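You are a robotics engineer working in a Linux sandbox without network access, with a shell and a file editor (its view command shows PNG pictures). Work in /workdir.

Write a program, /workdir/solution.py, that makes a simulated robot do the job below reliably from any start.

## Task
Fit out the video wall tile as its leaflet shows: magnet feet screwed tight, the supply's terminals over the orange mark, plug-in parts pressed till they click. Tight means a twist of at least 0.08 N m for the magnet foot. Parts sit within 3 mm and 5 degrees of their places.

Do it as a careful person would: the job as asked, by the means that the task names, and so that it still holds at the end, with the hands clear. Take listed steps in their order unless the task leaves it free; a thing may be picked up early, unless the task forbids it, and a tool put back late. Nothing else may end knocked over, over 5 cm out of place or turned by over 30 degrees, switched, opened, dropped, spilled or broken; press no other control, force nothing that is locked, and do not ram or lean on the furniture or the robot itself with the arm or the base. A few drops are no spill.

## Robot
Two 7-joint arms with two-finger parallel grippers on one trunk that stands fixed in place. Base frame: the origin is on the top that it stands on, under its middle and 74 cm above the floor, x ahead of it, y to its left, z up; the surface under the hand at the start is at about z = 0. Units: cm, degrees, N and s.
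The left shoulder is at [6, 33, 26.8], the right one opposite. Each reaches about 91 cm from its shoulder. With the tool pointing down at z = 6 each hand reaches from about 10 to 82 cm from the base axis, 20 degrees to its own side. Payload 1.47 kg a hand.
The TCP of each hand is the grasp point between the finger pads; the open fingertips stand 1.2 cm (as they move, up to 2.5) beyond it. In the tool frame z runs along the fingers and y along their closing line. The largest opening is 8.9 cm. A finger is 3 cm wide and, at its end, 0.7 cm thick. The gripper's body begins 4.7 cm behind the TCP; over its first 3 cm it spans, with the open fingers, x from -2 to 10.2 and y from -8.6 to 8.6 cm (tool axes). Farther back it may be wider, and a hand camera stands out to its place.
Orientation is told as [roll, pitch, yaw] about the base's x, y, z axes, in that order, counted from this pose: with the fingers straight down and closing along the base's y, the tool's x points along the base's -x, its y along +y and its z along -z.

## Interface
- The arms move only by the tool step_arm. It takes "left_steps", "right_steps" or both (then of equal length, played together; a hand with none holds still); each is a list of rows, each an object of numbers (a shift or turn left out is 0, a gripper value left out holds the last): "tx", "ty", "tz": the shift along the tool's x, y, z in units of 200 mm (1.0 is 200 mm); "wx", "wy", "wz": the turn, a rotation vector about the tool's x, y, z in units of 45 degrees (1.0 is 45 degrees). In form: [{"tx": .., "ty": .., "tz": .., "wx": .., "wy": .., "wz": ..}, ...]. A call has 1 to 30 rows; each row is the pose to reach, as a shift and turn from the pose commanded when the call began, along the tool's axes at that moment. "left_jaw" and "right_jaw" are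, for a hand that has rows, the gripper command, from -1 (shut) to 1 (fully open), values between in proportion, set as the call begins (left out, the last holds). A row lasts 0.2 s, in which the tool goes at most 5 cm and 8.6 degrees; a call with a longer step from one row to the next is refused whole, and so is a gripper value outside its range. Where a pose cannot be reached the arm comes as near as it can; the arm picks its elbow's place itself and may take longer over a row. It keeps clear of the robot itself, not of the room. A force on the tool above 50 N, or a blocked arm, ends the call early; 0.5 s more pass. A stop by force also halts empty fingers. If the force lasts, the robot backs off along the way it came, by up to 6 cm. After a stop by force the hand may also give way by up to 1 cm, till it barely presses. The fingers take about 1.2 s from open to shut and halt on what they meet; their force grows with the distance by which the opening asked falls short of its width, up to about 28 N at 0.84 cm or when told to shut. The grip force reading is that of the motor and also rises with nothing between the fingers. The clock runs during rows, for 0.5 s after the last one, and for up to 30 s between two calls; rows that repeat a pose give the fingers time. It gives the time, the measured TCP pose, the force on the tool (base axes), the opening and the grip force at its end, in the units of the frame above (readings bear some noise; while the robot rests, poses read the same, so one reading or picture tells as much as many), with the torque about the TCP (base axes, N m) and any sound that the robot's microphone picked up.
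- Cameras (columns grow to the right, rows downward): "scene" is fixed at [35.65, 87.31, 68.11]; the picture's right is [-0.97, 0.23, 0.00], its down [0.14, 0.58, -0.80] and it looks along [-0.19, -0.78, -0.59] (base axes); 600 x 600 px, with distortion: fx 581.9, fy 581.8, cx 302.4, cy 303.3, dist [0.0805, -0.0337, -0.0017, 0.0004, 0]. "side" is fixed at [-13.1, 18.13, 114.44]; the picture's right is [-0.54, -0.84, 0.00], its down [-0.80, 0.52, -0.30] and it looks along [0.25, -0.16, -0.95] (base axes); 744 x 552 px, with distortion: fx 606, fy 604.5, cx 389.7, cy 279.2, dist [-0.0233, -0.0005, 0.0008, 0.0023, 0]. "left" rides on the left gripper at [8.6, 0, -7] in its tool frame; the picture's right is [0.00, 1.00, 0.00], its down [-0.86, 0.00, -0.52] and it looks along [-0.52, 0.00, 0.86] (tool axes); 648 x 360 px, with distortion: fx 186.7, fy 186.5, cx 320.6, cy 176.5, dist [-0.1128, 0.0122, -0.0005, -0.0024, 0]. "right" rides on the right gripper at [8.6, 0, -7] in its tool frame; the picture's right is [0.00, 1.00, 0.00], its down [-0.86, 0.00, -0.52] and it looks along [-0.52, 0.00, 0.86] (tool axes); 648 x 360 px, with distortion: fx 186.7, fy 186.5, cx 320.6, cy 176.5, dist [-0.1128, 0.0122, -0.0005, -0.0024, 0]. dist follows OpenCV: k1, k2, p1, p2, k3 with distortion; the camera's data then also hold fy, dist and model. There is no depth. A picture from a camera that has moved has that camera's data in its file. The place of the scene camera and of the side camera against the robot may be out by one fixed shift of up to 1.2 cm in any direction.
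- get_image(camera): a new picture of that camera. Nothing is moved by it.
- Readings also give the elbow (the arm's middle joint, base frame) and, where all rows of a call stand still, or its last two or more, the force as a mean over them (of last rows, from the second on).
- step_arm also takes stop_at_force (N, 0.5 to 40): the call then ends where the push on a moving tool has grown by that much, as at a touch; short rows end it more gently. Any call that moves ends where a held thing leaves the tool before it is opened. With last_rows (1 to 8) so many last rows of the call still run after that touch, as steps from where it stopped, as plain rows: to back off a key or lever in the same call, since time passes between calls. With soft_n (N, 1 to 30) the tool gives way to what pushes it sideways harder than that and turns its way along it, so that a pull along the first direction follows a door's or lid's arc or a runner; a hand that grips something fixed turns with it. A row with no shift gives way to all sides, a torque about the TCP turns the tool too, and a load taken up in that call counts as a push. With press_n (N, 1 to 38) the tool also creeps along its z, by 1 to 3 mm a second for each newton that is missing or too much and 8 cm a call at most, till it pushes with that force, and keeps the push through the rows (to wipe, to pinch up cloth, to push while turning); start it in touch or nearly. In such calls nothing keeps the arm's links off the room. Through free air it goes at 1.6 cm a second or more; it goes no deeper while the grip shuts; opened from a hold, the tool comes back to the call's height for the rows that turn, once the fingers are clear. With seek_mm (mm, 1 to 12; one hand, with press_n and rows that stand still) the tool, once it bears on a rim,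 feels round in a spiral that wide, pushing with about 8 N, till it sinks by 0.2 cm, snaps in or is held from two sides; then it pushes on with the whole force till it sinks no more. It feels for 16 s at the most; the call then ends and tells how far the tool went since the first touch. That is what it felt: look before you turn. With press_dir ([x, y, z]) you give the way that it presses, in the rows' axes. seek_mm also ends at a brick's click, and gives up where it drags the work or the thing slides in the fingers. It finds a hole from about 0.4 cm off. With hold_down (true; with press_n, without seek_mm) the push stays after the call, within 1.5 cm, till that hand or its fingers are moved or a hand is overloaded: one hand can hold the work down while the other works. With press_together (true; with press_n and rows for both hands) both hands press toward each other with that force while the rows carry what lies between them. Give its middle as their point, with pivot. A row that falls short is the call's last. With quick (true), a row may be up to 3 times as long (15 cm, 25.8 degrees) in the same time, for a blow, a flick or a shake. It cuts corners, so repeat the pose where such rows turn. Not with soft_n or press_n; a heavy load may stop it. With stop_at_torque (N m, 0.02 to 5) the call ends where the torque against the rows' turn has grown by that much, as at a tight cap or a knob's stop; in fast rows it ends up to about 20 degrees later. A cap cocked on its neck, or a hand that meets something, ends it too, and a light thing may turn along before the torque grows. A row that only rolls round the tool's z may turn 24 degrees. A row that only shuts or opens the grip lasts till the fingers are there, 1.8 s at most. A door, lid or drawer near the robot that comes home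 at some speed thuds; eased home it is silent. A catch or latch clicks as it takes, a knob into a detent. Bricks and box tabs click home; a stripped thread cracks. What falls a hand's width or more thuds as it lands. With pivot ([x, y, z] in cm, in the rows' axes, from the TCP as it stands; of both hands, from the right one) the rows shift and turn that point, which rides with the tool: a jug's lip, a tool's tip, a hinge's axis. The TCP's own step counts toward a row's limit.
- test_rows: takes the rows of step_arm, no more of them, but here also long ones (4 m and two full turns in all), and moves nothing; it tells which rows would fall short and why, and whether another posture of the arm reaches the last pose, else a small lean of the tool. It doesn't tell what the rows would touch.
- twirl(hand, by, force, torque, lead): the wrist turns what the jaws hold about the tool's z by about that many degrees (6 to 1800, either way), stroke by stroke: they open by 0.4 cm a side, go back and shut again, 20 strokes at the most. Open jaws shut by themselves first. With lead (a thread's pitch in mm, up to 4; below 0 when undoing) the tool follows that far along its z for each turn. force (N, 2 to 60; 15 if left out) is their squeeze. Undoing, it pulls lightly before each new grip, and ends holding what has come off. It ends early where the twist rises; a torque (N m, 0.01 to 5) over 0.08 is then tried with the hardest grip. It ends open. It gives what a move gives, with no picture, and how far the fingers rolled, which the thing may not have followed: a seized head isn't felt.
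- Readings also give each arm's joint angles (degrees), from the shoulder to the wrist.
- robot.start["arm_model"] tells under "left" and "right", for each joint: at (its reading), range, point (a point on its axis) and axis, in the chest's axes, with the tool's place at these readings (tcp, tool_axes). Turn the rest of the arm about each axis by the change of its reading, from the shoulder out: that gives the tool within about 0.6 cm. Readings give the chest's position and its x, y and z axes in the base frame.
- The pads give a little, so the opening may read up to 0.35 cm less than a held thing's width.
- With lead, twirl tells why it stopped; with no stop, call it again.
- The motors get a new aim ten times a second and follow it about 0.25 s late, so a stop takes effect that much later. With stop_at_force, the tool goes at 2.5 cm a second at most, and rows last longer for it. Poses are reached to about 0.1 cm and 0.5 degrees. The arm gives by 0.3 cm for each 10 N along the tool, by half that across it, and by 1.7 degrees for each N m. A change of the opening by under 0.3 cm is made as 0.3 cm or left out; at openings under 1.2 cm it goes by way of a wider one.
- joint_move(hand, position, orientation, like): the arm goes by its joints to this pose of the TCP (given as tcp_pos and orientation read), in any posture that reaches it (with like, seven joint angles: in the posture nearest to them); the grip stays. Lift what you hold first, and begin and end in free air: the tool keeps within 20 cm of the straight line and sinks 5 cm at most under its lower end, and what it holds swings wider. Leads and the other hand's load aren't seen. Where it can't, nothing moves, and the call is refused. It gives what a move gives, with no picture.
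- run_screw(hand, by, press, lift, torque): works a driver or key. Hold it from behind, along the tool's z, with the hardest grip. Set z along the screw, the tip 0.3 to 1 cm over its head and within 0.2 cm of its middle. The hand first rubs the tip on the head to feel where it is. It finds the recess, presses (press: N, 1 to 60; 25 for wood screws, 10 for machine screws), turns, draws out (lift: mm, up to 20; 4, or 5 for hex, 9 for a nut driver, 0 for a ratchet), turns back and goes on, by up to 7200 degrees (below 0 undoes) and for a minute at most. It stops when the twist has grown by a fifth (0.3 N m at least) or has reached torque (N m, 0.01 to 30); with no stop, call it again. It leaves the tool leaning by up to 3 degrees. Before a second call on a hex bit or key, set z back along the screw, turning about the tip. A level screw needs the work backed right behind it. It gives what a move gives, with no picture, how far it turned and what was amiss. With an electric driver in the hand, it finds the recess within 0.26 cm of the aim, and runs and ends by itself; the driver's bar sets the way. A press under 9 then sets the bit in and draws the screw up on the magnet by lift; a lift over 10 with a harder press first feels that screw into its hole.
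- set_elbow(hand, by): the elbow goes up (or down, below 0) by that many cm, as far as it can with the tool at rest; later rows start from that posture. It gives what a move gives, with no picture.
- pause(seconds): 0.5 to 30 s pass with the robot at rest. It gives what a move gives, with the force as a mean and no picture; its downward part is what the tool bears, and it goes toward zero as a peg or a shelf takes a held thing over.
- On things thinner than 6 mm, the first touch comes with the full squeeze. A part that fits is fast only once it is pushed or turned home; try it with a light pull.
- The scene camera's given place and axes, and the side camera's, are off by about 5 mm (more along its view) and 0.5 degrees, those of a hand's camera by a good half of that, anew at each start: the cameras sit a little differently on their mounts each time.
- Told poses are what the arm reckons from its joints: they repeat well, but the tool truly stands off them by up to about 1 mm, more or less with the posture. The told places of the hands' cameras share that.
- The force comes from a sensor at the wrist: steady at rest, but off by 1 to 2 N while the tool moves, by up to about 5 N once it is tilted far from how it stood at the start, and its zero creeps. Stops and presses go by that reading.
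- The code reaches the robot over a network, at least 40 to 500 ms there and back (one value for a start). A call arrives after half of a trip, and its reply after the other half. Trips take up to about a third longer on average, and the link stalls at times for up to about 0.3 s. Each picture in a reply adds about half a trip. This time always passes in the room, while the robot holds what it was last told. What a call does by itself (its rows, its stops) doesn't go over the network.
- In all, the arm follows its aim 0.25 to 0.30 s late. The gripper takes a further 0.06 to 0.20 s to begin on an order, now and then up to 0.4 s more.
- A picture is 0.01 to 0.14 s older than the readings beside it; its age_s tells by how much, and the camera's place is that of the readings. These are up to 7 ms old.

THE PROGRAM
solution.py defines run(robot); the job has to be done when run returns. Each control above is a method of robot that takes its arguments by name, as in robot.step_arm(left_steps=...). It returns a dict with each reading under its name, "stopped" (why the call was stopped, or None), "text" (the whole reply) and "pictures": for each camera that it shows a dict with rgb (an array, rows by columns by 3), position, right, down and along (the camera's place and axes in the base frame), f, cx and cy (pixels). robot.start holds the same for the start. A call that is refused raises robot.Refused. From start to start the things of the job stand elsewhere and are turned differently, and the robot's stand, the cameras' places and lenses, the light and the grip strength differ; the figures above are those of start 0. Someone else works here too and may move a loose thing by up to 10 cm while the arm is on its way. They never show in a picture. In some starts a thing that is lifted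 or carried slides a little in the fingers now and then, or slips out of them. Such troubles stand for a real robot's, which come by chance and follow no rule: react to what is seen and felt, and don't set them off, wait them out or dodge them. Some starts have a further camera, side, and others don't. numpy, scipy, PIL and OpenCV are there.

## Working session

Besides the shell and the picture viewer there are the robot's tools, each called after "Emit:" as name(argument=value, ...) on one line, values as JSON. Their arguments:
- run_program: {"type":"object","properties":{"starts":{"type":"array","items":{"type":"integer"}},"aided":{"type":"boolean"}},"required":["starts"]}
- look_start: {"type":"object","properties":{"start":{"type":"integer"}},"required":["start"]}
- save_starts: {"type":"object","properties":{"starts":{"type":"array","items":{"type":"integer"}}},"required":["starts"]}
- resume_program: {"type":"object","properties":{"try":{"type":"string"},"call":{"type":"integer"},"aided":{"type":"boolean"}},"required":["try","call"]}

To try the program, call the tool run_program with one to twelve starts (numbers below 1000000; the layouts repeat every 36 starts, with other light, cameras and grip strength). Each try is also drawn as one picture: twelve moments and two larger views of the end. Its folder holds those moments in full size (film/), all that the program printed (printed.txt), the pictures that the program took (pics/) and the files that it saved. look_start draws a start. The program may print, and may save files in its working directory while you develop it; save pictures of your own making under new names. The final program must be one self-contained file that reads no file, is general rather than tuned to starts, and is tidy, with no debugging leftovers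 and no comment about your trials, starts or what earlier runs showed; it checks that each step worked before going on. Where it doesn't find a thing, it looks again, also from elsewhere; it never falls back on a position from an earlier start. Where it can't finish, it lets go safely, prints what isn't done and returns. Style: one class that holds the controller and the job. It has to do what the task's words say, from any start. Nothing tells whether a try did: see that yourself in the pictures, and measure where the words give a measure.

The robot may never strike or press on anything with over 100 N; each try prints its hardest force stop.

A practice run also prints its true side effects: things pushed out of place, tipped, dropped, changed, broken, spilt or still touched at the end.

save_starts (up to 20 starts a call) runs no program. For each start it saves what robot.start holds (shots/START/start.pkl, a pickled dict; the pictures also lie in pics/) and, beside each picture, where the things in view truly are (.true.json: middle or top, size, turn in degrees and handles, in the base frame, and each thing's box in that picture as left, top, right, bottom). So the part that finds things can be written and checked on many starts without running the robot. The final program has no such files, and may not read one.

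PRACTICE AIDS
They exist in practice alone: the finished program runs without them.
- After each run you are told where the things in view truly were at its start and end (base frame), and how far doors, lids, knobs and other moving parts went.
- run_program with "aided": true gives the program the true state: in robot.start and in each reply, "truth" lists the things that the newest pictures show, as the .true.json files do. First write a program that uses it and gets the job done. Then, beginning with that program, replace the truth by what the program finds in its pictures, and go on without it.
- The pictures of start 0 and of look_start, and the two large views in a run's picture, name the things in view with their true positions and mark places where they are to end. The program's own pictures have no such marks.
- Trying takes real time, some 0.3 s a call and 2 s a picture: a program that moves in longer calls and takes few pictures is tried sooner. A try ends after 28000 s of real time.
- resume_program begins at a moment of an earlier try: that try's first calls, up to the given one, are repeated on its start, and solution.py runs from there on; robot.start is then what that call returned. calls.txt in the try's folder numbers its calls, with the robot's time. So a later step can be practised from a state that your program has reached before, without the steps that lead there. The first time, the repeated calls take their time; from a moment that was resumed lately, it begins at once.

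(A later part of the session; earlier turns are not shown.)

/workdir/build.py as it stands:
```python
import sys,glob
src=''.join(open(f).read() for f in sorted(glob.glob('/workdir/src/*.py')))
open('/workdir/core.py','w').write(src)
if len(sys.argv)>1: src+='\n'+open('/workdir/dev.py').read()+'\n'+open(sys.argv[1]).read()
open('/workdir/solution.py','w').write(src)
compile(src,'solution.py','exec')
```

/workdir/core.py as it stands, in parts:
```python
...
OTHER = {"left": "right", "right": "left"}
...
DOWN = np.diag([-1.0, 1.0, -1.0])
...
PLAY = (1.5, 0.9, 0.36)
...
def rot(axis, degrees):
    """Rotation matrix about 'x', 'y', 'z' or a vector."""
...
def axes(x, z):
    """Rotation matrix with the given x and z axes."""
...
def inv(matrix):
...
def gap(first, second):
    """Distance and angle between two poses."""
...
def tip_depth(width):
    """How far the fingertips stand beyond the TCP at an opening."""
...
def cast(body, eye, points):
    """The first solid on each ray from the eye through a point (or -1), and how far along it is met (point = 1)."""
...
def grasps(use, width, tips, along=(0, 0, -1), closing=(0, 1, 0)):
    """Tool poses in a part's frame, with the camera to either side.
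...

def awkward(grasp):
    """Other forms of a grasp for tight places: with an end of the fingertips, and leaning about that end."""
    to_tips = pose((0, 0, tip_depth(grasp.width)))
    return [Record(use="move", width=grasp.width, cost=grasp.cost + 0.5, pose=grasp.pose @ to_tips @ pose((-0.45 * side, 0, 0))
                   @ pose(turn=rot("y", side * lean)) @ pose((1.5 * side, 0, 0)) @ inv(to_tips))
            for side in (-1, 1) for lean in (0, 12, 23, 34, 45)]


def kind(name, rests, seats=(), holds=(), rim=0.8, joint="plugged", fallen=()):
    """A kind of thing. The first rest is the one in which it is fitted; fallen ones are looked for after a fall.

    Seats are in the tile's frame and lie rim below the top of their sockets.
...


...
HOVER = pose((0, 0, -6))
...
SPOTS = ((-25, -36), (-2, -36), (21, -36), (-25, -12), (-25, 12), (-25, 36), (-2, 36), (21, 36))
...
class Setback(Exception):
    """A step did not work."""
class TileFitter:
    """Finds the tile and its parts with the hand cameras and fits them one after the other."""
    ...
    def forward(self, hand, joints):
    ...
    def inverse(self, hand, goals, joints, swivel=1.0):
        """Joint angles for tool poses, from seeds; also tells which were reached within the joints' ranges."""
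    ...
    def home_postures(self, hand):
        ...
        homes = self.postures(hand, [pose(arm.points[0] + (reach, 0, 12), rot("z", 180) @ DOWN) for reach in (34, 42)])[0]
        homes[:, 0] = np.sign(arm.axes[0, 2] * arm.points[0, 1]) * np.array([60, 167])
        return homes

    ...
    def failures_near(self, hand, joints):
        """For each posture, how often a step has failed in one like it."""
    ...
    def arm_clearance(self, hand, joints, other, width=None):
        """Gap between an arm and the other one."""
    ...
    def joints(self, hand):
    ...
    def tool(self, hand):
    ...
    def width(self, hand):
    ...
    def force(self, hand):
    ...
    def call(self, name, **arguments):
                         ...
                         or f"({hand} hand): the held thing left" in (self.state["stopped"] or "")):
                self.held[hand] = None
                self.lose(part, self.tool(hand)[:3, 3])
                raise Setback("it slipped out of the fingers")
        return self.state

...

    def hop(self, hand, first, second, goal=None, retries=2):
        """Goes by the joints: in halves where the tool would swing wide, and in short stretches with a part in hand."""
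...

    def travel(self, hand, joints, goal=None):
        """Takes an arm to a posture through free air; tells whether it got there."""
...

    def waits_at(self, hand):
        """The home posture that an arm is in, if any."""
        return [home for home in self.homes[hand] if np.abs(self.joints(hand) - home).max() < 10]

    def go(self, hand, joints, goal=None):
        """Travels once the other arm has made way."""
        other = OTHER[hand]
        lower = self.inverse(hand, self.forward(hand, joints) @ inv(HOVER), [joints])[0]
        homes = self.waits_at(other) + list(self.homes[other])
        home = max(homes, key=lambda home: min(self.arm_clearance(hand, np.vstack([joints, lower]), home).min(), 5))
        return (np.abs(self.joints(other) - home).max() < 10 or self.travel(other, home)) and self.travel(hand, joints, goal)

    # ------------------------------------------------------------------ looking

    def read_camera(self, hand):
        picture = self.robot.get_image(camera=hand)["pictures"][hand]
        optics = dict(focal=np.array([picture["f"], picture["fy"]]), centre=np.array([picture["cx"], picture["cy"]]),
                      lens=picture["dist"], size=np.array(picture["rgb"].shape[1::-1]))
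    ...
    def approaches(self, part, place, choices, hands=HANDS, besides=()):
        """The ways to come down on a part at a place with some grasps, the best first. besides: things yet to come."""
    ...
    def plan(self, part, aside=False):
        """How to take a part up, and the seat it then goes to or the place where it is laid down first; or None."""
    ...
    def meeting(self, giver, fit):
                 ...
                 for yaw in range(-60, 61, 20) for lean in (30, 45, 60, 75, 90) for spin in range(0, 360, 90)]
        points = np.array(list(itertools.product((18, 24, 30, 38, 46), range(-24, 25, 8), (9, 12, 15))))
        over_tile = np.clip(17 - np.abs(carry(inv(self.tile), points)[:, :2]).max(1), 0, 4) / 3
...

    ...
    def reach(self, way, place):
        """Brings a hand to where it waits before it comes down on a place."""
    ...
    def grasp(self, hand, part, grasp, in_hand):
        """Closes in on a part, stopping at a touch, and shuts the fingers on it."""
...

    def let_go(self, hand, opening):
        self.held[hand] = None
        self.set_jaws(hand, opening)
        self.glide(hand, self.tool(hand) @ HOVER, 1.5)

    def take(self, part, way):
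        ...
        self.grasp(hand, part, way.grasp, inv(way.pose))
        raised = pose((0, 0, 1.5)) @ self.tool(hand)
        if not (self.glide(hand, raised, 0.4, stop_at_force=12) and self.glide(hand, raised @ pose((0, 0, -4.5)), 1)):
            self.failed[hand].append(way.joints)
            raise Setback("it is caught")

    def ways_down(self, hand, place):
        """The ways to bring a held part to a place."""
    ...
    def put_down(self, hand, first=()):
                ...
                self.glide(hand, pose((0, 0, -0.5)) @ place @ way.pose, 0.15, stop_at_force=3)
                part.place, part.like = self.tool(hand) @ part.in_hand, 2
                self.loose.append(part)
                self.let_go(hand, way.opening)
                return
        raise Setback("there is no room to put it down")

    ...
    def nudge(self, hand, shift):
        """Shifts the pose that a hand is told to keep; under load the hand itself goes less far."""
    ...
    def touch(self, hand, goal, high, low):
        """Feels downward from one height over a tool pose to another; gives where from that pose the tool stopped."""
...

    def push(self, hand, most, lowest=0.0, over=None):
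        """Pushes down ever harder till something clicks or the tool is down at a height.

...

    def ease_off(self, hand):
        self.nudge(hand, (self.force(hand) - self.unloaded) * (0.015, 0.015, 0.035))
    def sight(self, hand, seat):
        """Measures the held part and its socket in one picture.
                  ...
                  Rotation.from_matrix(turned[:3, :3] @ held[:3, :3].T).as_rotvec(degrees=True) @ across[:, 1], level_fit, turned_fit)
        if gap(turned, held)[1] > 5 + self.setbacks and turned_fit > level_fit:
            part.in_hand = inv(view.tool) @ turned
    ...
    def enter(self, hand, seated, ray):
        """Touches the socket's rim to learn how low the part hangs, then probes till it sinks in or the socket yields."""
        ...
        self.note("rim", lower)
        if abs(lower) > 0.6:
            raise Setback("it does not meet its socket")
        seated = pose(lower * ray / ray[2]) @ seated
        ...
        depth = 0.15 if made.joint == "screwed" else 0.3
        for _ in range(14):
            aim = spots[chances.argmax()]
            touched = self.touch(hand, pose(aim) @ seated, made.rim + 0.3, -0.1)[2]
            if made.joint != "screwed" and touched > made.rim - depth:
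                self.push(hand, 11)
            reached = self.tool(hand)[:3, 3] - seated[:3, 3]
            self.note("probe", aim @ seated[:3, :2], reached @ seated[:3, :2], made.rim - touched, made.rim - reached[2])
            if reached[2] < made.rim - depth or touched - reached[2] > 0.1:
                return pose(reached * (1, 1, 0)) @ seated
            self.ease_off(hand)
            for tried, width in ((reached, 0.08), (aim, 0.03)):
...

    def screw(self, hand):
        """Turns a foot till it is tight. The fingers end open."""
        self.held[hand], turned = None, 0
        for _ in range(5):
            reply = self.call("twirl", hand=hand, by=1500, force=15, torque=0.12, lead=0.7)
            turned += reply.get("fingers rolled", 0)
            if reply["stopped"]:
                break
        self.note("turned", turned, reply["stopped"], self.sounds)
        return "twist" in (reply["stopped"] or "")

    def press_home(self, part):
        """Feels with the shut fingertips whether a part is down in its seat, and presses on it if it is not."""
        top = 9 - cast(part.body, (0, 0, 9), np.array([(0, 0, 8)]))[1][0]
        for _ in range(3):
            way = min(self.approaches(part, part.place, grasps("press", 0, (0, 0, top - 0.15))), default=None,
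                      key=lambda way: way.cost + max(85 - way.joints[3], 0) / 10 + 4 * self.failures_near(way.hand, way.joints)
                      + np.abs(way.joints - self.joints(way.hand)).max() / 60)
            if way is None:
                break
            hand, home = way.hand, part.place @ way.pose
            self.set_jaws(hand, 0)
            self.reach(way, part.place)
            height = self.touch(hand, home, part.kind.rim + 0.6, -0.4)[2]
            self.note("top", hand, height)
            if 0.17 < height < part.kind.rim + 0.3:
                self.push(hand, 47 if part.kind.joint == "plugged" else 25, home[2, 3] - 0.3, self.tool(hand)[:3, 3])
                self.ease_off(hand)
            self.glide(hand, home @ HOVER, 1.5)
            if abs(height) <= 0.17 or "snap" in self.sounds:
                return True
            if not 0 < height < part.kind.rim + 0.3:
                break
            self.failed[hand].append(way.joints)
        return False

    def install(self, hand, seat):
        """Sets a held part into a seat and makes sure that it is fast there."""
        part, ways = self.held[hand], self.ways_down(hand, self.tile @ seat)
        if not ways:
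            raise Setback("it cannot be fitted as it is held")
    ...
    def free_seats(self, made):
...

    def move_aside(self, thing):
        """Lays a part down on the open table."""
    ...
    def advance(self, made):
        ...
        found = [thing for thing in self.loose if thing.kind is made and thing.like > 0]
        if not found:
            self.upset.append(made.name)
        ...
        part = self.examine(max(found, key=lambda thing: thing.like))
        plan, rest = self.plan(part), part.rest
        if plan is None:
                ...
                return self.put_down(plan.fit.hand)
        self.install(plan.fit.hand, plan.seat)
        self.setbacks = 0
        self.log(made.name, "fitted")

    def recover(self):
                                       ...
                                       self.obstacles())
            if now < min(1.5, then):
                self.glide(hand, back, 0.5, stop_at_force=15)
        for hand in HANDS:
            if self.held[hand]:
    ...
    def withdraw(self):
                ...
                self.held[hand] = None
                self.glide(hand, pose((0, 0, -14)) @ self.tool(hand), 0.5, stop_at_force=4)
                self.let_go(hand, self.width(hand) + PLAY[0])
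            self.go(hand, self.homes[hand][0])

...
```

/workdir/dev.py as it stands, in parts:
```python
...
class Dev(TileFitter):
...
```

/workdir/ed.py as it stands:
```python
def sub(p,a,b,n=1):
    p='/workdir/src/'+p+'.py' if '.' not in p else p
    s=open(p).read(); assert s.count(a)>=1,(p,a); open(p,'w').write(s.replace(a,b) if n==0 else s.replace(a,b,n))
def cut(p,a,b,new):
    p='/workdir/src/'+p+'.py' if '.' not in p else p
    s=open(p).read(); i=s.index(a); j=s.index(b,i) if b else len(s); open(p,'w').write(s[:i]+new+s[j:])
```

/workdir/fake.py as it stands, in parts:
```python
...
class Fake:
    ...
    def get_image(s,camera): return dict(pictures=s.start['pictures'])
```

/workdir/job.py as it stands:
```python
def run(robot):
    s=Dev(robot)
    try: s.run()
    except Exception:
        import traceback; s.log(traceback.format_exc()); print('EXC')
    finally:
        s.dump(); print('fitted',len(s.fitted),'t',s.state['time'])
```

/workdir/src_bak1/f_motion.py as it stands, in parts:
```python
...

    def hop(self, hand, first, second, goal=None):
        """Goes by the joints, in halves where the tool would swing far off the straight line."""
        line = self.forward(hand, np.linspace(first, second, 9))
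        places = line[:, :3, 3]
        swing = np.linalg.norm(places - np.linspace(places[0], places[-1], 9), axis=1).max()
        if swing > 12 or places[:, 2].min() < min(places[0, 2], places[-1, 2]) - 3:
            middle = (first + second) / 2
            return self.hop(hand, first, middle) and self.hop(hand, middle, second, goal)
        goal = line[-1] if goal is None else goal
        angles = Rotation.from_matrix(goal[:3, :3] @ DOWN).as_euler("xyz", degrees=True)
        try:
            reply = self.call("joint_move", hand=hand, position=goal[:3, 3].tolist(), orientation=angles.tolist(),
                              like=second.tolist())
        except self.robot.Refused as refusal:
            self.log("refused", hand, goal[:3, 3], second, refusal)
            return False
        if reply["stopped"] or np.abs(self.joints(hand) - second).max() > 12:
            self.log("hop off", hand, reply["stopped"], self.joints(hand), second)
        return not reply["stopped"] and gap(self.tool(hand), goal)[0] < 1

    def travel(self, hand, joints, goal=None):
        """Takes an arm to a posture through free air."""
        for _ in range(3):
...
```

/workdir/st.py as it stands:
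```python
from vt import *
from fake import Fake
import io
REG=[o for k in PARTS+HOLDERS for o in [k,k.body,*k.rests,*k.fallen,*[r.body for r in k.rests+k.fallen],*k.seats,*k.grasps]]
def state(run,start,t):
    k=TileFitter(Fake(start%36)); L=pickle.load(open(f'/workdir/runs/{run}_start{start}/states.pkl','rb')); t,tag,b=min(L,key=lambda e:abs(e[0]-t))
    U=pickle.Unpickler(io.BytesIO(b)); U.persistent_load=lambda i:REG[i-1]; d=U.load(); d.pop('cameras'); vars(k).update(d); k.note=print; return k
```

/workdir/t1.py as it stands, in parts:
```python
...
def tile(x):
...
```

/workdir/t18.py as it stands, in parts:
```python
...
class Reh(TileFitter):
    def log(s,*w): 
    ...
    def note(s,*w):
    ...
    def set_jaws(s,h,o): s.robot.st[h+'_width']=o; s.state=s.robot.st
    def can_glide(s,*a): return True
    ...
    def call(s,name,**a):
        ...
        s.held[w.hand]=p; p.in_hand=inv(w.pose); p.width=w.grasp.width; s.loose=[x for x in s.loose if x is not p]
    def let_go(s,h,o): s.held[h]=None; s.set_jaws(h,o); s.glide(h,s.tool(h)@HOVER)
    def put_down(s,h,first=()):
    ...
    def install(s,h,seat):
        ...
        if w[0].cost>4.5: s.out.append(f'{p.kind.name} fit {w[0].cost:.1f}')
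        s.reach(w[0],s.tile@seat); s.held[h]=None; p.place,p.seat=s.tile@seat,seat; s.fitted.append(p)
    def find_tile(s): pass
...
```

```bash
cd /workdir && cp -r src src_bak2 && cat > p1.py <<'E'
from ed import *
# homes, refusals
sub('f_motion','np.array([60, 167])','np.array([60, 157])')
cut('f_motion','    def hop(','    def travel(','''    def hop(self, hand, first, second, goal=None):
        """Goes by the joints: in halves where the tool would swing wide, and in short stretches with a part in hand.

        A short stretch that the robot refuses is tried as a straight move.
        """
        line, span = self.forward(hand, np.linspace(first, second, 9)), np.abs(second - first).max()
        places, halfway, goal = line[:, :3, 3], (first + second) / 2, line[-1] if goal is None else goal
        swing = np.linalg.norm(places - np.linspace(places[0], places[-1], 9), axis=1).max()
        long = np.linalg.norm(places[-1] - places[0]) > 14 or span > 70
        if swing < 12 and places[:, 2].min() > places[[0, -1], 2].min() - 3 and not (long and self.held[hand]):
            angles = Rotation.from_matrix(goal[:3, :3] @ DOWN).as_euler("xyz", degrees=True)
            try:
                reply = self.call("joint_move", hand=hand, position=goal[:3, 3].tolist(), orientation=angles.tolist(),
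                                  like=second.tolist())
                return not reply["stopped"] and gap(self.tool(hand), goal)[0] < 1
            except self.robot.Refused:
                self.note("refused", hand, goal[:3, 3], second, span)
                if span < 20:
                    return self.can_glide(hand, goal) and self.glide(hand, goal, 2)
        return self.hop(hand, first, halfway) and self.hop(hand, halfway, second, goal)

''')
cut('f_motion','    def waits_at(',None,'''    def waits_at(self, hand):
        """The home posture that an arm is in, if any."""
        return [home for home in self.homes[hand] if np.abs(self.joints(hand) - home).max() < 14]

    def send_home(self, hand, home):
        return np.abs(self.joints(hand) - home).max() < 14 or self.travel(hand, home)

    def go(self, hand, joints, goal=None):
        """Travels once the other arm has made way; if that one is shut in, this one makes way first."""
        other = OTHER[hand]
        lower = self.inverse(hand, self.forward(hand, joints) @ inv(HOVER), [joints])[0]
        homes = self.waits_at(other) + list(self.homes[other])
        home = max(homes, key=lambda home: min(self.arm_clearance(hand, np.vstack([joints, lower]), home).min(), 5))
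        return ((self.send_home(other, home) or self.send_home(hand, self.homes[hand][0]) and self.send_home(other, home))
                and self.travel(hand, joints, goal))

''')
# narrower awkward grasps
cut('c_things','def awkward(','def kind(','''def awkward(grasp):
    """Other forms of a grasp for tight places: with an end of the fingertips, and leaning about that end."""
    to_tips = pose((0, 0, tip_depth(grasp.width)))
    return [Record(use="move", width=grasp.width, cost=grasp.cost + extra,
                   pose=grasp.pose @ to_tips @ pose((-overlap * side, 0, 0)) @ pose(turn=rot("y", side * lean))
                   @ pose((1.5 * side, 0, 0)) @ inv(to_tips))
            for overlap, extra, leans in ((0.45, 0.5, (0, 12, 23, 34, 45)), (0.2, 4, (0, 12)))
            for side in (-1, 1) for lean in leans]


''')
# lifting
sub('j_hand','''        raised = pose((0, 0, 1.5)) @ self.tool(hand)
        if not (self.glide(hand, raised, 0.4, stop_at_force=12) and self.glide(hand, raised @ pose((0, 0, -4.5)), 1)):
            self.failed[hand].append(way.joints)
            raise Setback("it is caught")
''','''        self.lift(hand)
''')
sub('j_hand','''    def let_go(self, hand, opening):
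        self.held[hand] = None
        self.set_jaws(hand, opening)
        self.glide(hand, self.tool(hand) @ HOVER, 1.5)
''','''    def let_go(self, hand, place, opening):
        """Leaves the held part at a place and draws the hand back."""
        part, self.held[hand] = self.held[hand], None
        part.place, part.like = place, 2
        self.loose.append(part)
        self.set_jaws(hand, opening)
        self.glide(hand, self.tool(hand) @ HOVER, 1.5)

    def lift(self, hand):
        """Raises the held part gently, and leaves it where it is if it is caught."""
        part, start = self.held[hand], self.tool(hand)
        raised = pose((0, 0, 1.3)) @ start
        self.glide(hand, raised, 0.2, stop_at_force=8)
        if self.state["stopped"] and start[2, 3] < 9:
            self.failed[hand].append(self.joints(hand))
            self.upset.append(part.kind.name)
            self.let_go(hand, start @ part.in_hand, part.width + PLAY[2])
            raise Setback("it is caught")
        self.glide(hand, raised @ pose((0, 0, -4.7)), 0.5, stop_at_force=12)
''')
sub('j_hand','''                part.place, part.like = self.tool(hand) @ part.in_hand, 2
                self.loose.append(part)
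                self.let_go(hand, way.opening)
                return
''','''                return self.let_go(hand, self.tool(hand) @ part.in_hand, way.opening)
''')
# pushing
cut('k_fit','    def push(','    def ease_off(','''    def push(self, hand, most, lowest=0.0, firm=0.8):
        """Pushes down ever harder till something clicks or the tool is down at a height.

        The tool gives way to the sides, and is drawn back to where it began the more the firmer it is to be.
        """
        start = self.tool(hand)[:3, 3]
        for _ in range(int(most / 1.5)):
            felt, place = self.force(hand) - self.unloaded, self.tool(hand)[:3, 3]
            if self.clicked() or felt[2] > most - 1 or place[2] < lowest:
                break
            aside = 0.022 * felt + firm * (start - place)
            if self.nudge(hand, (*aside[:2], -np.clip(0.03 * (most - felt[2]), 0.05, 0.2)))["stopped"]:
                break
        self.note("push", felt, self.sounds, self.tool(hand)[2, 3] - lowest, (place - start)[:2], _) if most > 15 else None

    def clicked(self):
        return "snap" in self.sounds

''')
sub('k_fit','''        if gap(turned, held)[1] > 5 + self.setbacks and turned_fit > level_fit:''','''        if gap(turned, held)[1] > 11 + self.setbacks and turned_fit > level_fit:''')
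sub('k_fit','''        if abs(lower) > 0.6:
''','''        if abs(lower) > 0.6 and not self.clicked():
''')
sub('k_fit','''        for _ in range(14):
            aim = spots[chances.argmax()]
            touched = self.touch(hand, pose(aim) @ seated, made.rim + 0.3, -0.1)[2]
            if made.joint != "screwed" and touched > made.rim - depth:
                self.push(hand, 11)
''','''        for _ in range(14):
            if self.clicked():
                return self.tool(hand)
            aim = spots[chances.argmax()]
            touched = self.touch(hand, pose(aim) @ seated, made.rim + 0.3, -0.1)[2]
            if touched > made.rim + 0.35 and not self.clicked():
                raise Setback("it has slid in the fingers")
            if made.joint != "screwed" and touched > made.rim - depth:
                self.push(hand, 11, firm=0)
''')
cut('k_fit','    def screw(',None,'''    def screw(self, hand):
        """Turns a foot till it is tight; tells whether it is, and whether it went in all the way in this go."""
        part, self.held[hand], turned, tight = self.held[hand], None, 0, False
        for _ in range(5):
            reply = self.call("twirl", hand=hand, by=1500, force=15, torque=0.12, lead=0.7)
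            turned, tight = turned + reply.get("fingers rolled", 0), "twist" in (reply["stopped"] or "")
            if reply["stopped"] or turned > 3500:
                break
        self.note("turned", turned, reply["stopped"], self.sounds)
        self.held[hand], part.tight = part, tight
        return tight and turned > 1500

    def drive(self, hand, seat, seated, opening):
        """Screws or pushes a part into the socket that it has entered and lets go; tells whether it is surely fast."""
        part = self.held[hand]
        if part.kind.joint == "screwed":
            fast = self.screw(hand)
        else:
            self.push(hand, 38 if part.kind.joint == "plugged" else 24, seated[2, 3] - 0.15)
            fast = self.clicked()
            self.ease_off(hand)
        self.note("at", self.tool(hand)[:3, 3] - seated[:3, 3])
        part.closing = self.tool(hand)[:3, 1]
        self.let_go(hand, self.tile @ seat, opening)
        return fast

    def press_home(self, part):
        """Feels with the shut fingertips how far a part stands above its seat, and presses on it if it does.

        Gives the height that is left: 0 once the part is home, None if it is not in its socket.
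        """
        top, height = 9 - cast(part.body, (0, 0, 9), np.array([(0, 0, 8)]))[1][0], None
        for may_press in (part.kind.joint != "screwed", True, False):
            way = min(self.approaches(part, part.place, grasps("press", 0, (0, 0, top - 0.15))), default=None,
                      key=lambda way: way.cost + max(85 - way.joints[3], 0) / 10 + 4 * self.failures_near(way.hand, way.joints)
                      + np.abs(way.joints - self.joints(way.hand)).max() / 60)
            if way is None:
                break
            hand, home = way.hand, part.place @ way.pose
            self.set_jaws(hand, 0)
            self.reach(way, part.place)
            height = self.touch(hand, home, part.kind.rim + 0.6, -0.4)[2]
            self.note("top", hand, height)
            proud = 0.17 < height < part.kind.rim + 0.3
            if proud and may_press:
                self.push(hand, 46 if part.kind.joint == "plugged" else 25, home[2, 3] - 0.3)
                self.ease_off(hand)
            self.glide(hand, home @ HOVER, 1.5)
            if abs(height) <= 0.17 or self.clicked():
                return 0
            if not (proud and may_press):
                return height if proud else None
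            self.failed[hand].append(way.joints)
        return height

    def secure(self, part, seat):
        """Brings home a part that stands in a seat: by its top, or with a fresh grip across the last, which rights it.

        If neither helps, the part is taken out again.
        """
        for last in (False, False, True):
            height = self.press_home(part)
            if height == 0 and getattr(part, "tight", part.kind.joint != "screwed"):
                return
            self.upset.append(part.kind.name)
            ways = self.approaches(part, part.place, [grasp for grasp in part.kind.grasps if grasp.use == "fit"])
            if height is None or not ways:
                raise Setback("it is not in its seat")
            way = min(ways, key=lambda way: way.cost + 8 * abs((part.place @ way.pose)[:3, 1] @ getattr(part, "closing", Z)))
            self.set_jaws(way.hand, way.opening)
            self.reach(way, part.place)
            seated, part.place = part.place @ way.pose, pose((0, 0, height)) @ part.place
            self.grasp(way.hand, part, way.grasp, inv(way.pose))
            if last:
                self.lift(way.hand)
                raise Setback("it does not go home")
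            if self.drive(way.hand, seat, seated, way.opening):
                return

    def install(self, hand, seat):
        """Sets a held part into a seat and makes sure that it is fast there."""
        part, ways = self.held[hand], self.ways_down(hand, self.tile @ seat)
        if not ways:
            raise Setback("it cannot be fitted as it is held")
        self.reach(ways[0], self.tile @ seat)
        self.glide(hand, pose((0, 0, 3.5)) @ self.tile @ seat @ ways[0].pose)
        self.sounds = ""
        if not self.drive(hand, seat, self.enter(hand, *self.sight(hand, seat)), ways[0].opening):
            self.secure(part, seat)
        self.tick_off(part, seat)

''')
sub('l_job','''    def move_aside(''','''    def tick_off(self, part, seat):
        self.loose = [thing for thing in self.loose if thing is not part]
        part.seat, self.setbacks = seat, 0
        self.fitted.append(part)
        self.log(part.kind.name, "fitted")

    def move_aside(''')
cut('l_job','        if not found:','        plan, rest','''        if not found or self.setbacks % 6 == 5:
            self.upset.append(made.name)
            self.survey(np.vstack([SPOTS, (-3, 0)]) + self.random.uniform(-7, 7, (len(SPOTS) + 1, 2)), made)
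            raise Setback("the table had to be searched again")
        part = self.examine(max(found, key=lambda thing: thing.like))
        for seat, turn in itertools.product(self.free_seats(made), made.turns):
            distance, angle = gap(part.place, self.tile @ seat @ turn)
            if distance < 0.9 and angle < 15:
                part.place, self.sounds = self.tile @ seat, ""
                self.secure(part, seat)
                return self.tick_off(part, seat)
''')
sub('l_job','''        self.install(plan.fit.hand, plan.seat)
        self.setbacks = 0
        self.log(made.name, "fitted")
''','''        self.install(plan.fit.hand, plan.seat)
''')
sub('l_job','''            if now < min(1.5, then):
                self.glide(hand, back, 0.5, stop_at_force=15)
''','''            if self.held[hand] and back[2, 2] < -0.65 and now < 1.5:
                self.lift(hand)
            elif now < min(1.5, then):
                self.glide(hand, back, 0.5, stop_at_force=12)
''')
sub('l_job','''                self.held[hand] = None
                self.glide(hand, pose((0, 0, -14)) @ self.tool(hand), 0.5, stop_at_force=4)
                self.let_go(hand, self.width(hand) + PLAY[0])
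''','''                self.glide(hand, pose((0, 0, -14)) @ self.tool(hand), 0.5, stop_at_force=4)
                self.let_go(hand, self.tool(hand), self.width(hand) + PLAY[0])
''')
sub('i_plan','range(-24, 25, 8)','range(-24, 25, 8)')
sub('t18.py','def let_go(s,h,o): s.held[h]=None;','def let_go(s,h,P,o): p=s.held[h]; p.place=P; p.like=2; s.loose.append(p); s.held[h]=None;')
sub('t18.py',"s.held[h]=None; p.place,p.seat=s.tile@seat,seat; s.fitted.append(p)","s.held[h]=None; p.place=s.tile@seat; s.tick_off(p,seat)")
E
python3 p1.py && python3 build.py job.py && export OMP_NUM_THREADS=1 OPENBLAS_NUM_THREADS=1 && cat > t30.py <<'E'
from st import *
k=TileFitter(__import__('fake').Fake(27))
import world as W
k=state('025',63,2224) if 0 else None
E
tail -c 700 t18.py
```

```text
f one(a):
    n,flip=a; k=world(n,flip); k.__class__=Reh; k.out=[]; k.zs=[]; k.n=0; t0=time.time(); N=len(k.loose)
    for kd in PARTS: 
        m=sum(p.kind is kd for p in k.loose)
        if m<len(kd.seats): k.fitted+=[Record(body=kd.body,place=k.tile@st,seat=st) for st in kd.seats[m:]]
    k.run()
    from collections import Counter
    return f"{n}/{flip} {time.time()-t0:.0f}s picks {k.n}/{N} hops {k.robot.n} z {np.percentile(k.zs,[50,90,100]).round().astype(int)} "+'; '.join(f'{a}'+(f' x{c}' if c>1 else '') for a,c in Counter(k.out).items() if a!='the tile is fitted out')
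if __name__=='__main__':
    with Pool(2) as P:
        for r in P.imap(one,eval(sys.argv[1])): print(r,flush=True)
```

```bash
cd /workdir && export OMP_NUM_THREADS=1 OPENBLAS_NUM_THREADS=1; cat job2.py | head -20; cat > job2.py <<'E'
def run(robot):
    s=Dev(robot); h='right'
    def show(tag):
        r=robot.get_image(camera=h); c=s.tool(h)[:3,3]
        t=min((t for t in r['truth'] if t['name']=='magnet foot'),key=lambda t:np.linalg.norm(t['centre']-c))
        print(tag,c,s.force(h),s.width(h),(s.state['stopped'] or '')[:40],t['centre'],t['tilt'],s.state.get('heard',''))
    show('start'); print(s.tool(h)[:3,:3])
    s.glide(h,pose((0,0,-2.5))@s.tool(h),.15,stop_at_force=3); show('down')
    s.set_jaws(h,3.46); show('open')
    s.glide(h,s.tool(h)@HOVER,1.5); show('up')
E
python3 build.py job2.py; (python3 t18.py "[(s,0) for s in range(36)]" > reh.txt 2>&1 &)
```

```text
def run(robot):
    s=Dev(robot); s.tile=flat(36.5,1,0,0); s.leaflet=s.tile@pose((16.2,0,0))
    def jm(h,q,tag=''):
        q=np.array(q,float); T=s.forward(h,q)[0]; a=Rotation.from_matrix(T[:3,:3]@DOWN).as_euler('xyz',degrees=True)
        try: s.call('joint_move',hand=h,position=T[:3,3].tolist(),orientation=a.tolist(),like=q.tolist()); print(tag,h[0],'ok',s.joints(h).round())
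        except robot.Refused as e: print(tag,h[0],'REF',T[:3,3].round(),str(e)[:400])
    print(s.arms['left'].limits.T)
    s.travel('right',s.homes['right'][0]); s.travel('left',s.homes['left'][0]); s.travel('left',s.homes['left'][1]); print(s.joints('left'))
    s.travel('right',np.array([70,35,0,90,0,55,0.]))
    jm('right',[78.58,49.27,0,66.06,0,64.67,33.5],'goal')
    T=s.forward('right',np.array([78.58,49.27,0,66.06,0,64.67,33.5]))[0]
    print(robot.test_rows(right_steps=[s.rows('right',T,np.inf,np.inf)[-1]])['text'][:400])
    jm('right',[75.9,35.3,1.5,89.7,-1.3,55.2,-27.2],'near')
    jm('left',[-140,-10,0,102,0,89,0],'back'); jm('left',[-110,-20,0,110,0,90,0],'back'); jm('left',s.homes['left'][0],'home')
    jm('left',[-84.8,-10.38,8.05,99.31,7.85,100.72,11.2],'part')
    s.dump()
```

Emit:
resume_program(try="025_start45", call=349, aided=true)

```text
start 45: the program ran to its end; ended at 998 s after 9 calls; force stops 0; side effects: tile magnet does not stay where it was left; picture: runs/027_start45/film.png
truly, at the start (base frame, cm): power supply middle [6.1, -55.9, 1.5], turned 115.0 degrees; hub cover middle [39.7, -56.1, 1.5], turned -2.0 degrees; magnet foot middle [15.2, -40.3, 1.2], turned -130.0 degrees; magnet foot middle [12.0, -23.6, 1.2], turned 96.0 degrees; magnet foot middle [25.9, 2.1, 1.0], turned 3.0 degrees; magnet foot middle [32.3, 7.2, 1.2], turned 151.0 degrees; locating pin middle [27.4, -19.2, 0.7], turned 9.0 degrees; locating pin middle [11.5, -5.2, 0.7], turned 29.0 degrees; side lock middle [5.6, -16.3, 0.8], turned -141.0 degrees; side lock middle [22.3, 6.3, 0.8], turned -89.0 degrees; power inlet middle [39.7, -71.4, 1.4], turned 90.0 degrees; power outlet middle [57.1, -64.4, 1.4], turned -12.0 degrees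; carrying handle middle [49.5, -9.4, 0.9], turned -63.0 degrees; hub board middle [18.0, -56.9, 0.9], turned -69.0 degrees; receiving card middle [23.1, -83.9, 0.8], turned 69.0 degrees; lock holder middle [38.5, -7.0, 0.7], turned -90.0 degrees
truly, at the end (base frame, cm): power supply middle [6.1, -55.9, 1.5], turned 115.0 degrees; hub cover middle [39.7, -56.1, 1.5], turned -2.0 degrees; magnet foot middle [41.6, -23.9, 3.9], turned 58.0 degrees; magnet foot middle [41.6, -44.1, 3.9], turned 167.0 degrees; magnet foot middle [40.0, 8.1, -1.4], turned 155.0 degrees; magnet foot middle [21.4, -23.8, 3.9], turned 82.0 degrees; locating pin middle [27.4, -19.2, 0.7], turned 9.0 degrees; locating pin middle [11.5, -5.2, 0.7], turned 29.0 degrees; side lock middle [5.6, -16.3, 0.8], turned -141.0 degrees; side lock middle [15.3, 8.1, 0.8], turned -90.0 degrees; power inlet middle [39.7, -71.4, 1.4], turned 90.0 degrees; power outlet middle [57.1, -64.4, 1.4], turned -12.0 degrees; carrying handle middle [49.5, -9.4, 0.9], turned -63.0 degrees; hub board middle [18.0, -56.9, 0.9], turned -69.0 degrees; receiving card middle [23.1, -83.9, 0.8], turned 69.0 degrees; knurled knob middle [38.0, 18.0, 0.9], turned -90.0 degrees
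start [40.2   7.97  5.56] [0.  1.1 0.1] 1.96  [39.9, 8.1, 3.1] 5 
[[-0.96  0.26 -0.1 ]
 [ 0.26  0.97  0.02]
 [ 0.1  -0.   -0.99]]
down [40.22  7.96  3.65] [0.1 1.  0.8] 1.96 stopped in row 16 (right hand): the forc [39.9, 8.1, 1.2] 5 
open [40.22  7.96  3.65] [0.1 1.  0.4] 3.47  [40.1, 8.0, -0.2] 0 
up [40.78  7.77  9.61] [-0.1  1.   0.5] 3.47  [40.0, 8.1, -1.4] 1
```

```bash
cd /workdir && cat > job2.py <<'E'
def run(robot):
    s=Dev(robot); h='right'
    def show(tag):
        r=robot.get_image(camera=h); c=s.tool(h)[:3,3]
        t=min((t for t in r['truth'] if t['name']=='magnet foot'),key=lambda t:np.linalg.norm(t['centre']-c))
        print(tag,c,s.force(h),s.width(h),(s.state['stopped'] or '')[:20],t['centre'],t['tilt'],s.state.get('heard',''))
    T=s.tool(h); R=axes(np.cross(T[:3,1],(0,0,-1)),(0,0,-1))
    s.glide(h,pose(T[:3,3],R)); show('level')
    for i in range(4):
        s.glide(h,pose((0,0,-2.5))@s.tool(h),.15,stop_at_force=3); show('down')
        s.set_jaws(h,3.46); show('open')
        s.call('pause',seconds=2); show('later')
        s.set_jaws(h,0); 
        T=s.tool(h); s.glide(h,pose(T[:3,3]+(0,0,2),R@rot('y',(2,4,-4,0)[i]))); show('up')
E
python3 build.py job2.py
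```

```text
(no output)
```

Emit:
resume_program(try="025_start45", call=349, aided=true)

```text
start 45: the program ran to its end; ended at 1035 s after 40 calls; force stops 0; side effects: none; picture: runs/028_start45/film.png
truly, at the start (base frame, cm): power supply middle [6.1, -55.9, 1.5], turned 115.0 degrees; hub cover middle [39.7, -56.1, 1.5], turned -2.0 degrees; magnet foot middle [15.2, -40.3, 1.2], turned -130.0 degrees; magnet foot middle [12.0, -23.6, 1.2], turned 96.0 degrees; magnet foot middle [25.9, 2.1, 1.0], turned 3.0 degrees; magnet foot middle [32.3, 7.2, 1.2], turned 151.0 degrees; locating pin middle [27.4, -19.2, 0.7], turned 9.0 degrees; locating pin middle [11.5, -5.2, 0.7], turned 29.0 degrees; side lock middle [5.6, -16.3, 0.8], turned -141.0 degrees; side lock middle [22.3, 6.3, 0.8], turned -89.0 degrees; power inlet middle [39.7, -71.4, 1.4], turned 90.0 degrees; power outlet middle [57.1, -64.4, 1.4], turned -12.0 degrees; carrying handle middle [49.5, -9.4, 0.9], turned -63.0 degrees; hub board middle [18.0, -56.9, 0.9], turned -69.0 degrees; receiving card middle [23.1, -83.9, 0.8], turned 69.0 degrees; lock holder middle [38.5, -7.0, 0.7], turned -90.0 degrees
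truly, at the end (base frame, cm): power supply middle [6.1, -55.9, 1.5], turned 115.0 degrees; hub cover middle [39.7, -56.1, 1.5], turned -2.0 degrees; magnet foot middle [41.6, -23.9, 3.9], turned 58.0 degrees; magnet foot middle [41.6, -44.1, 3.9], turned 167.0 degrees; magnet foot middle [39.3, 7.6, -1.5], turned 151.0 degrees; magnet foot middle [21.4, -23.8, 3.9], turned 82.0 degrees; locating pin middle [27.4, -19.2, 0.7], turned 9.0 degrees; locating pin middle [11.5, -5.2, 0.7], turned 29.0 degrees; side lock middle [5.6, -16.3, 0.8], turned -141.0 degrees; side lock middle [15.3, 8.1, 0.8], turned -90.0 degrees; power inlet middle [39.7, -71.4, 1.4], turned 90.0 degrees; power outlet middle [57.1, -64.4, 1.4], turned -12.0 degrees; carrying handle middle [49.5, -9.4, 0.9], turned -63.0 degrees; hub board middle [18.0, -56.9, 0.9], turned -69.0 degrees; receiving card middle [23.1, -83.9, 0.8], turned 69.0 degrees; knurled knob middle [38.0, 18.0, 0.9], turned -90.0 degrees
level [40.23  7.89  5.56] [0.  1.  0.1] 1.96  [40.1, 8.0, 3.0] 2 
down [40.27  7.93  3.67] [0.  1.2 0.8] 1.96 stopped in row 15 (r [40.2, 8.0, 1.2] 2 
open [40.27  7.93  3.67] [0.1 1.1 0.5] 3.44  [40.2, 8.0, 1.2] 0 
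later [40.27  7.93  3.67] [0.2 1.1 0.4] 3.44  [40.2, 8.0, 1.2] 0 
up [40.23  8.    5.69] [0.2 1.  0.1] 1.96  [40.1, 8.0, 3.2] 2 
down [40.2   7.96  3.65] [0.2 0.9 0.6] 1.96 stopped in row 16 (r [40.1, 8.0, 1.2] 2 
open [40.2   7.95  3.64] [0.3 1.  0.4] 3.44  [40.0, 8.0, 1.2] 0 
later [40.2   7.96  3.64] [0.1 0.8 0.5] 3.44  [40.0, 8.0, 1.2] 0 
up [40.16  7.9   5.65] [ 0.4  0.8 -0.1] 1.96  [39.9, 8.0, 3.2] 2 
down [40.22  7.94  3.66] [-0.1  0.8  0.7] 1.96 stopped in row 16 (r [40.0, 8.0, 1.2] 2 
open [40.22  7.93  3.66] [0.  0.8 0.5] 3.44  [39.9, 8.0, 1.2] 1 
later [40.22  7.94  3.66] [0.  0.9 0.5] 3.44  [39.9, 8.0, 1.2] 1 
up [40.22  7.87  5.68] [0.3 0.9 0.1] 1.96  [40.2, 7.9, 3.2] 9 
down [40.25  7.94  3.65] [0.2 1.  0.8] 1.96 stopped in row 16 (r [40.3, 8.0, 1.2] 9 
open [40.25  7.94  3.64] [0.3 0.9 0.4] 3.44  [40.2, 7.9, -0.3] 0 
later [40.25  7.94  3.64] [0.1 1.1 0.4] 3.44  [39.8, 7.8, -1.5] 0 
up [40.12  7.91  5.64] [0.  1.1 0.6] 0.0  [39.4, 7.6, -1.5] 0
```

```bash
cd /workdir && cat reh.txt | cut -c1-200; grep -h -B1 -A0 "in hand" runs/02[35]_*/log.txt | head -0; for f in runs/02[35]_*/log.txt; do awk '/-- /{k=$3} /TRUE/{l=$0} /in hand/{if(k=="magnet"){n=split(l,a," "); printf "%s ",a[n-1]}}' $f; done; echo; cat > job2.py <<'E'
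def run(robot):
    s=Dev(robot); h='right'
    def show():
        r=robot.get_image(camera=h); c=s.tool(h)[:3,3]
        t=min((t for t in r['truth'] if t['name']=='magnet foot'),key=lambda t:np.linalg.norm(t['centre']-c))
        return t['centre'][2],t['tilt']
    T=s.tool(h); R=axes(np.cross(T[:3,1],(0,0,-1)),(0,0,-1))
    s.glide(h,pose(T[:3,3],R)); a=0
    for i,inc in enumerate(INC):
        s.glide(h,pose((0,0,-2.5))@s.tool(h),.15,stop_at_force=3)
        if LIFT: s.nudge(h,(0,0,LIFT))
        b=show(); s.set_jaws(h,3.46); s.call('pause',seconds=1); c=show(); print(b,c,end=' | ')
        if c[0]<1.05: break
        s.set_jaws(h,0); a+=inc*(-1)**i
        T=s.tool(h); s.glide(h,pose(T[:3,3]+(0,0,1),R@rot('y',a)))
INC=(3,3,3,3,4,4,4,4,5,5,5,6,6,7,7,9,12,15,0); LIFT=0
E
python3 build.py job2.py
```

```text
0/0 66s picks 20/15 hops 250 z [12 14 16] survey 7
1/0 54s picks 16/15 hops 212 z [12 16 20] survey 7; tight 2.9 99.0
2/0 35s picks 19/15 hops 234 z [13 16 19] 
3/0 50s picks 19/15 hops 254 z [13 18 27] 
4/0 34s picks 15/15 hops 208 z [12 16 23] 
5/0 38s picks 17/15 hops 220 z [12 15 19] 
6/0 28s picks 17/15 hops 211 z [13 17 23] 
7/0 28s picks 16/15 hops 191 z [12 15 16] 
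8/0 35s picks 17/15 hops 204 z [12 15 19] magnet foot take 6.9
9/0 46s picks 19/15 hops 271 z [13 24 35] 
10/0 44s picks 20/15 hops 255 z [12 18 24] 
11/0 34s picks 17/15 hops 228 z [12 16 21] 
12/0 30s picks 19/15 hops 230 z [12 15 17] magnet foot: the fingers had no room to take it; poor views power inlet
13/0 33s picks 19/15 hops 238 z [12 15 21] 
14/0 22s picks 17/15 hops 213 z [12 15 26] 
15/0 29s picks 8/15 hops 142 z [15 26 37] power supply: the fingers had no room to take it x17; power supply: lost x3; gave up on the power supply
16/0 38s picks 18/15 hops 226 z [12 15 19] 
17/0 40s picks 16/15 hops 218 z [13 15 21] 
18/0 55s picks 19/15 hops 224 z [13 15 18] 
19/0 55s picks 18/15 hops 216 z [13 16 22] 
20/0 49s picks 19/15 hops 252 z [12 15 19] survey 7
21/0 73s picks 19/15 hops 215 z [13 15 19] 
22/0 43s picks 17/15 hops 221 z [13 18 27] 
23/0 40s picks 18/15 hops 232 z [12 18 24] 
24/0 46s picks 17/15 hops 245 z [12 15 18] 
25/0 31s picks 18/15 hops 243 z [13 19 21] 
26/0 24s picks 16/15 hops 190 z [12 15 22] 
27/0 65s picks 18/15 hops 235 z [12 15 17] locating pin take 7.3
28/0 35s picks 19/15 hops 260 z [13 17 22] survey 7
29/0 34s picks 18/15 hops 213 z [12 16 21] 
30/0 47s picks 18/15 hops 230 z [12 21 28] 
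31/0 27s picks 15/15 hops 194 z [12 14 16] 
32/0 26s picks 17/15 hops 238 z [13 19 26] 
33/0 37s picks 16/15 hops 223 z [13 15 25] 
34/0 46s picks 16/15 hops 222 z [13 16 24] 
35/0 34s picks 18/15 hops 227 z [13 15 19] 
1 2 0 0 2 0 3 1 2 2 0 1 0 1 0 1 3 3 1 2 2 0 1 1 1 2 1 0 1 1 0 
```

Emit:
resume_program(try="025_start45", call=349, aided=true)

```text
start 45: the program ran to its end; ended at 1015 s after 22 calls; force stops 0; side effects: tile magnet does not stay where it was left; picture: runs/029_start45/film.png
truly, at the start (base frame, cm): power supply middle [6.1, -55.9, 1.5], turned 115.0 degrees; hub cover middle [39.7, -56.1, 1.5], turned -2.0 degrees; magnet foot middle [15.2, -40.3, 1.2], turned -130.0 degrees; magnet foot middle [12.0, -23.6, 1.2], turned 96.0 degrees; magnet foot middle [25.9, 2.1, 1.0], turned 3.0 degrees; magnet foot middle [32.3, 7.2, 1.2], turned 151.0 degrees; locating pin middle [27.4, -19.2, 0.7], turned 9.0 degrees; locating pin middle [11.5, -5.2, 0.7], turned 29.0 degrees; side lock middle [5.6, -16.3, 0.8], turned -141.0 degrees; side lock middle [22.3, 6.3, 0.8], turned -89.0 degrees; power inlet middle [39.7, -71.4, 1.4], turned 90.0 degrees; power outlet middle [57.1, -64.4, 1.4], turned -12.0 degrees; carrying handle middle [49.5, -9.4, 0.9], turned -63.0 degrees; hub board middle [18.0, -56.9, 0.9], turned -69.0 degrees; receiving card middle [23.1, -83.9, 0.8], turned 69.0 degrees; lock holder middle [38.5, -7.0, 0.7], turned -90.0 degrees
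truly, at the end (base frame, cm): power supply middle [6.1, -55.9, 1.5], turned 115.0 degrees; hub cover middle [39.7, -56.1, 1.5], turned -2.0 degrees; magnet foot middle [41.6, -23.9, 3.9], turned 58.0 degrees; magnet foot middle [41.6, -44.1, 3.9], turned 167.0 degrees; magnet foot middle [39.9, 8.1, -0.8], turned 155.0 degrees; magnet foot middle [21.4, -23.8, 3.9], turned 82.0 degrees; locating pin middle [27.4, -19.2, 0.7], turned 9.0 degrees; locating pin middle [11.5, -5.2, 0.7], turned 29.0 degrees; side lock middle [5.6, -16.3, 0.8], turned -141.0 degrees; side lock middle [15.3, 8.1, 0.8], turned -90.0 degrees; power inlet middle [39.7, -71.4, 1.4], turned 90.0 degrees; power outlet middle [57.1, -64.4, 1.4], turned -12.0 degrees; carrying handle middle [49.5, -9.4, 0.9], turned -63.0 degrees; hub board middle [18.0, -56.9, 0.9], turned -69.0 degrees; receiving card middle [23.1, -83.9, 0.8], turned 69.0 degrees; knurled knob middle [38.0, 18.0, 0.9], turned -90.0 degrees
(1.2, 2) (1.2, 0) | (1.2, 2) (1.2, 1) | (1.2, 4) (-1.4, 1) |
```

```bash
cd /workdir && sed -i 's/^INC=.*/INC=(4,4,4,4,5,5,5,6,6,7,7,9,12,15,0); LIFT=0.15/' job2.py && python3 build.py job2.py
```

```text
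(no output)
```

Emit:
resume_program(try="025_start45", call=349, aided=true)

```text
start 45: the program ran to its end; ended at 1008 s after 17 calls; force stops 0; side effects: none; picture: runs/030_start45/film.png
truly, at the start (base frame, cm): power supply middle [6.1, -55.9, 1.5], turned 115.0 degrees; hub cover middle [39.7, -56.1, 1.5], turned -2.0 degrees; magnet foot middle [15.2, -40.3, 1.2], turned -130.0 degrees; magnet foot middle [12.0, -23.6, 1.2], turned 96.0 degrees; magnet foot middle [25.9, 2.1, 1.0], turned 3.0 degrees; magnet foot middle [32.3, 7.2, 1.2], turned 151.0 degrees; locating pin middle [27.4, -19.2, 0.7], turned 9.0 degrees; locating pin middle [11.5, -5.2, 0.7], turned 29.0 degrees; side lock middle [5.6, -16.3, 0.8], turned -141.0 degrees; side lock middle [22.3, 6.3, 0.8], turned -89.0 degrees; power inlet middle [39.7, -71.4, 1.4], turned 90.0 degrees; power outlet middle [57.1, -64.4, 1.4], turned -12.0 degrees; carrying handle middle [49.5, -9.4, 0.9], turned -63.0 degrees; hub board middle [18.0, -56.9, 0.9], turned -69.0 degrees; receiving card middle [23.1, -83.9, 0.8], turned 69.0 degrees; lock holder middle [38.5, -7.0, 0.7], turned -90.0 degrees
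truly, at the end (base frame, cm): power supply middle [6.1, -55.9, 1.5], turned 115.0 degrees; hub cover middle [39.7, -56.1, 1.5], turned -2.0 degrees; magnet foot middle [41.6, -23.9, 3.9], turned 58.0 degrees; magnet foot middle [41.6, -44.1, 3.9], turned 167.0 degrees; magnet foot middle [40.1, 7.9, -1.4], turned 153.0 degrees; magnet foot middle [21.4, -23.8, 3.9], turned 82.0 degrees; locating pin middle [27.4, -19.2, 0.7], turned 9.0 degrees; locating pin middle [11.5, -5.2, 0.7], turned 29.0 degrees; side lock middle [5.6, -16.3, 0.8], turned -141.0 degrees; side lock middle [15.3, 8.1, 0.8], turned -90.0 degrees; power inlet middle [39.7, -71.4, 1.4], turned 90.0 degrees; power outlet middle [57.1, -64.4, 1.4], turned -12.0 degrees; carrying handle middle [49.5, -9.4, 0.9], turned -63.0 degrees; hub board middle [18.0, -56.9, 0.9], turned -69.0 degrees; receiving card middle [23.1, -83.9, 0.8], turned 69.0 degrees; knurled knob middle [38.0, 18.0, 0.9], turned -90.0 degrees
(1.3, 2) (1.2, 0) | (1.3, 4) (-1.5, 0) |
```

```bash
cd /workdir && sed -i 's/^INC=.*/INC=(4,4,4,4,5,5,5,6,6,7,7,9,12,15,0); LIFT=0/; s/    s.glide(h,pose(T\[:3,3\],R)); a=0/    s.glide(h,pose(T[:3,3]+(0,0,1.5),R)); s.glide(h,pose(T[:3,3]+(-1.7,-15,1.3),R)); a=0/; s/if c\[0\]<1.05/if c[0]<2.35/' job2.py && python3 build.py job2.py
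```

```text
(no output)
```

Emit:
resume_program(try="025_start45", call=349, aided=true)

```text
start 45: the program ran to its end; ended at 1009 s after 16 calls; force stops 0; side effects: none; picture: runs/031_start45/film.png
truly, at the start (base frame, cm): power supply middle [6.1, -55.9, 1.5], turned 115.0 degrees; hub cover middle [39.7, -56.1, 1.5], turned -2.0 degrees; magnet foot middle [15.2, -40.3, 1.2], turned -130.0 degrees; magnet foot middle [12.0, -23.6, 1.2], turned 96.0 degrees; magnet foot middle [25.9, 2.1, 1.0], turned 3.0 degrees; magnet foot middle [32.3, 7.2, 1.2], turned 151.0 degrees; locating pin middle [27.4, -19.2, 0.7], turned 9.0 degrees; locating pin middle [11.5, -5.2, 0.7], turned 29.0 degrees; side lock middle [5.6, -16.3, 0.8], turned -141.0 degrees; side lock middle [22.3, 6.3, 0.8], turned -89.0 degrees; power inlet middle [39.7, -71.4, 1.4], turned 90.0 degrees; power outlet middle [57.1, -64.4, 1.4], turned -12.0 degrees; carrying handle middle [49.5, -9.4, 0.9], turned -63.0 degrees; hub board middle [18.0, -56.9, 0.9], turned -69.0 degrees; receiving card middle [23.1, -83.9, 0.8], turned 69.0 degrees; lock holder middle [38.5, -7.0, 0.7], turned -90.0 degrees
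truly, at the end (base frame, cm): power supply middle [6.1, -55.9, 1.5], turned 115.0 degrees; hub cover middle [39.7, -56.1, 1.5], turned -2.0 degrees; magnet foot middle [41.6, -23.9, 3.9], turned 58.0 degrees; magnet foot middle [41.6, -44.1, 3.9], turned 167.0 degrees; magnet foot middle [40.6, -9.2, 2.3], turned -76.0 degrees; magnet foot middle [21.4, -23.8, 3.9], turned 82.0 degrees; locating pin middle [27.4, -19.2, 0.7], turned 9.0 degrees; locating pin middle [11.5, -5.2, 0.7], turned 29.0 degrees; side lock middle [5.6, -16.3, 0.8], turned -141.0 degrees; side lock middle [15.3, 8.1, 0.8], turned -90.0 degrees; power inlet middle [39.7, -71.4, 1.4], turned 90.0 degrees; power outlet middle [57.1, -64.4, 1.4], turned -12.0 degrees; carrying handle middle [49.5, -9.4, 0.9], turned -63.0 degrees; hub board middle [18.0, -56.9, 0.9], turned -69.0 degrees; receiving card middle [23.1, -83.9, 0.8], turned 69.0 degrees; lock holder middle [38.5, -7.0, 0.7], turned -90.0 degrees
(2.5, 2) (2.5, 1) | (2.5, 4) (2.3, 90) |
```

```bash
cd /workdir && cat > job2.py <<'E'
def run(robot):
    s=Dev(robot); h='right'
    def show():
        r=robot.get_image(camera=h); c=s.tool(h)[:3,3]
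        t=min((t for t in r['truth'] if t['name']=='magnet foot'),key=lambda t:np.linalg.norm(t['centre']-c))
        return t['centre'],t['tilt']
    T=s.tool(h); R=axes(np.cross(T[:3,1],(0,0,-1)),(0,0,-1))
    s.glide(h,pose(T[:3,3]+(0,0,1.5),R)); s.glide(h,pose(T[:3,3]+D,R@rot('y',A)))
    if TOUCH: s.glide(h,pose((0,0,-3.5))@s.tool(h),.15,stop_at_force=3)
    print(show()); s.call('step_arm',right_steps=[{}],right_jaw=-.2,stop_at_force=40) 
    for i in range(5): print(show(),end=' ')
    s.call('pause',seconds=2); print(show())
D=(-9,-6,0); A=6; TOUCH=1
E
python3 build.py job2.py
```

```text
(no output)
```

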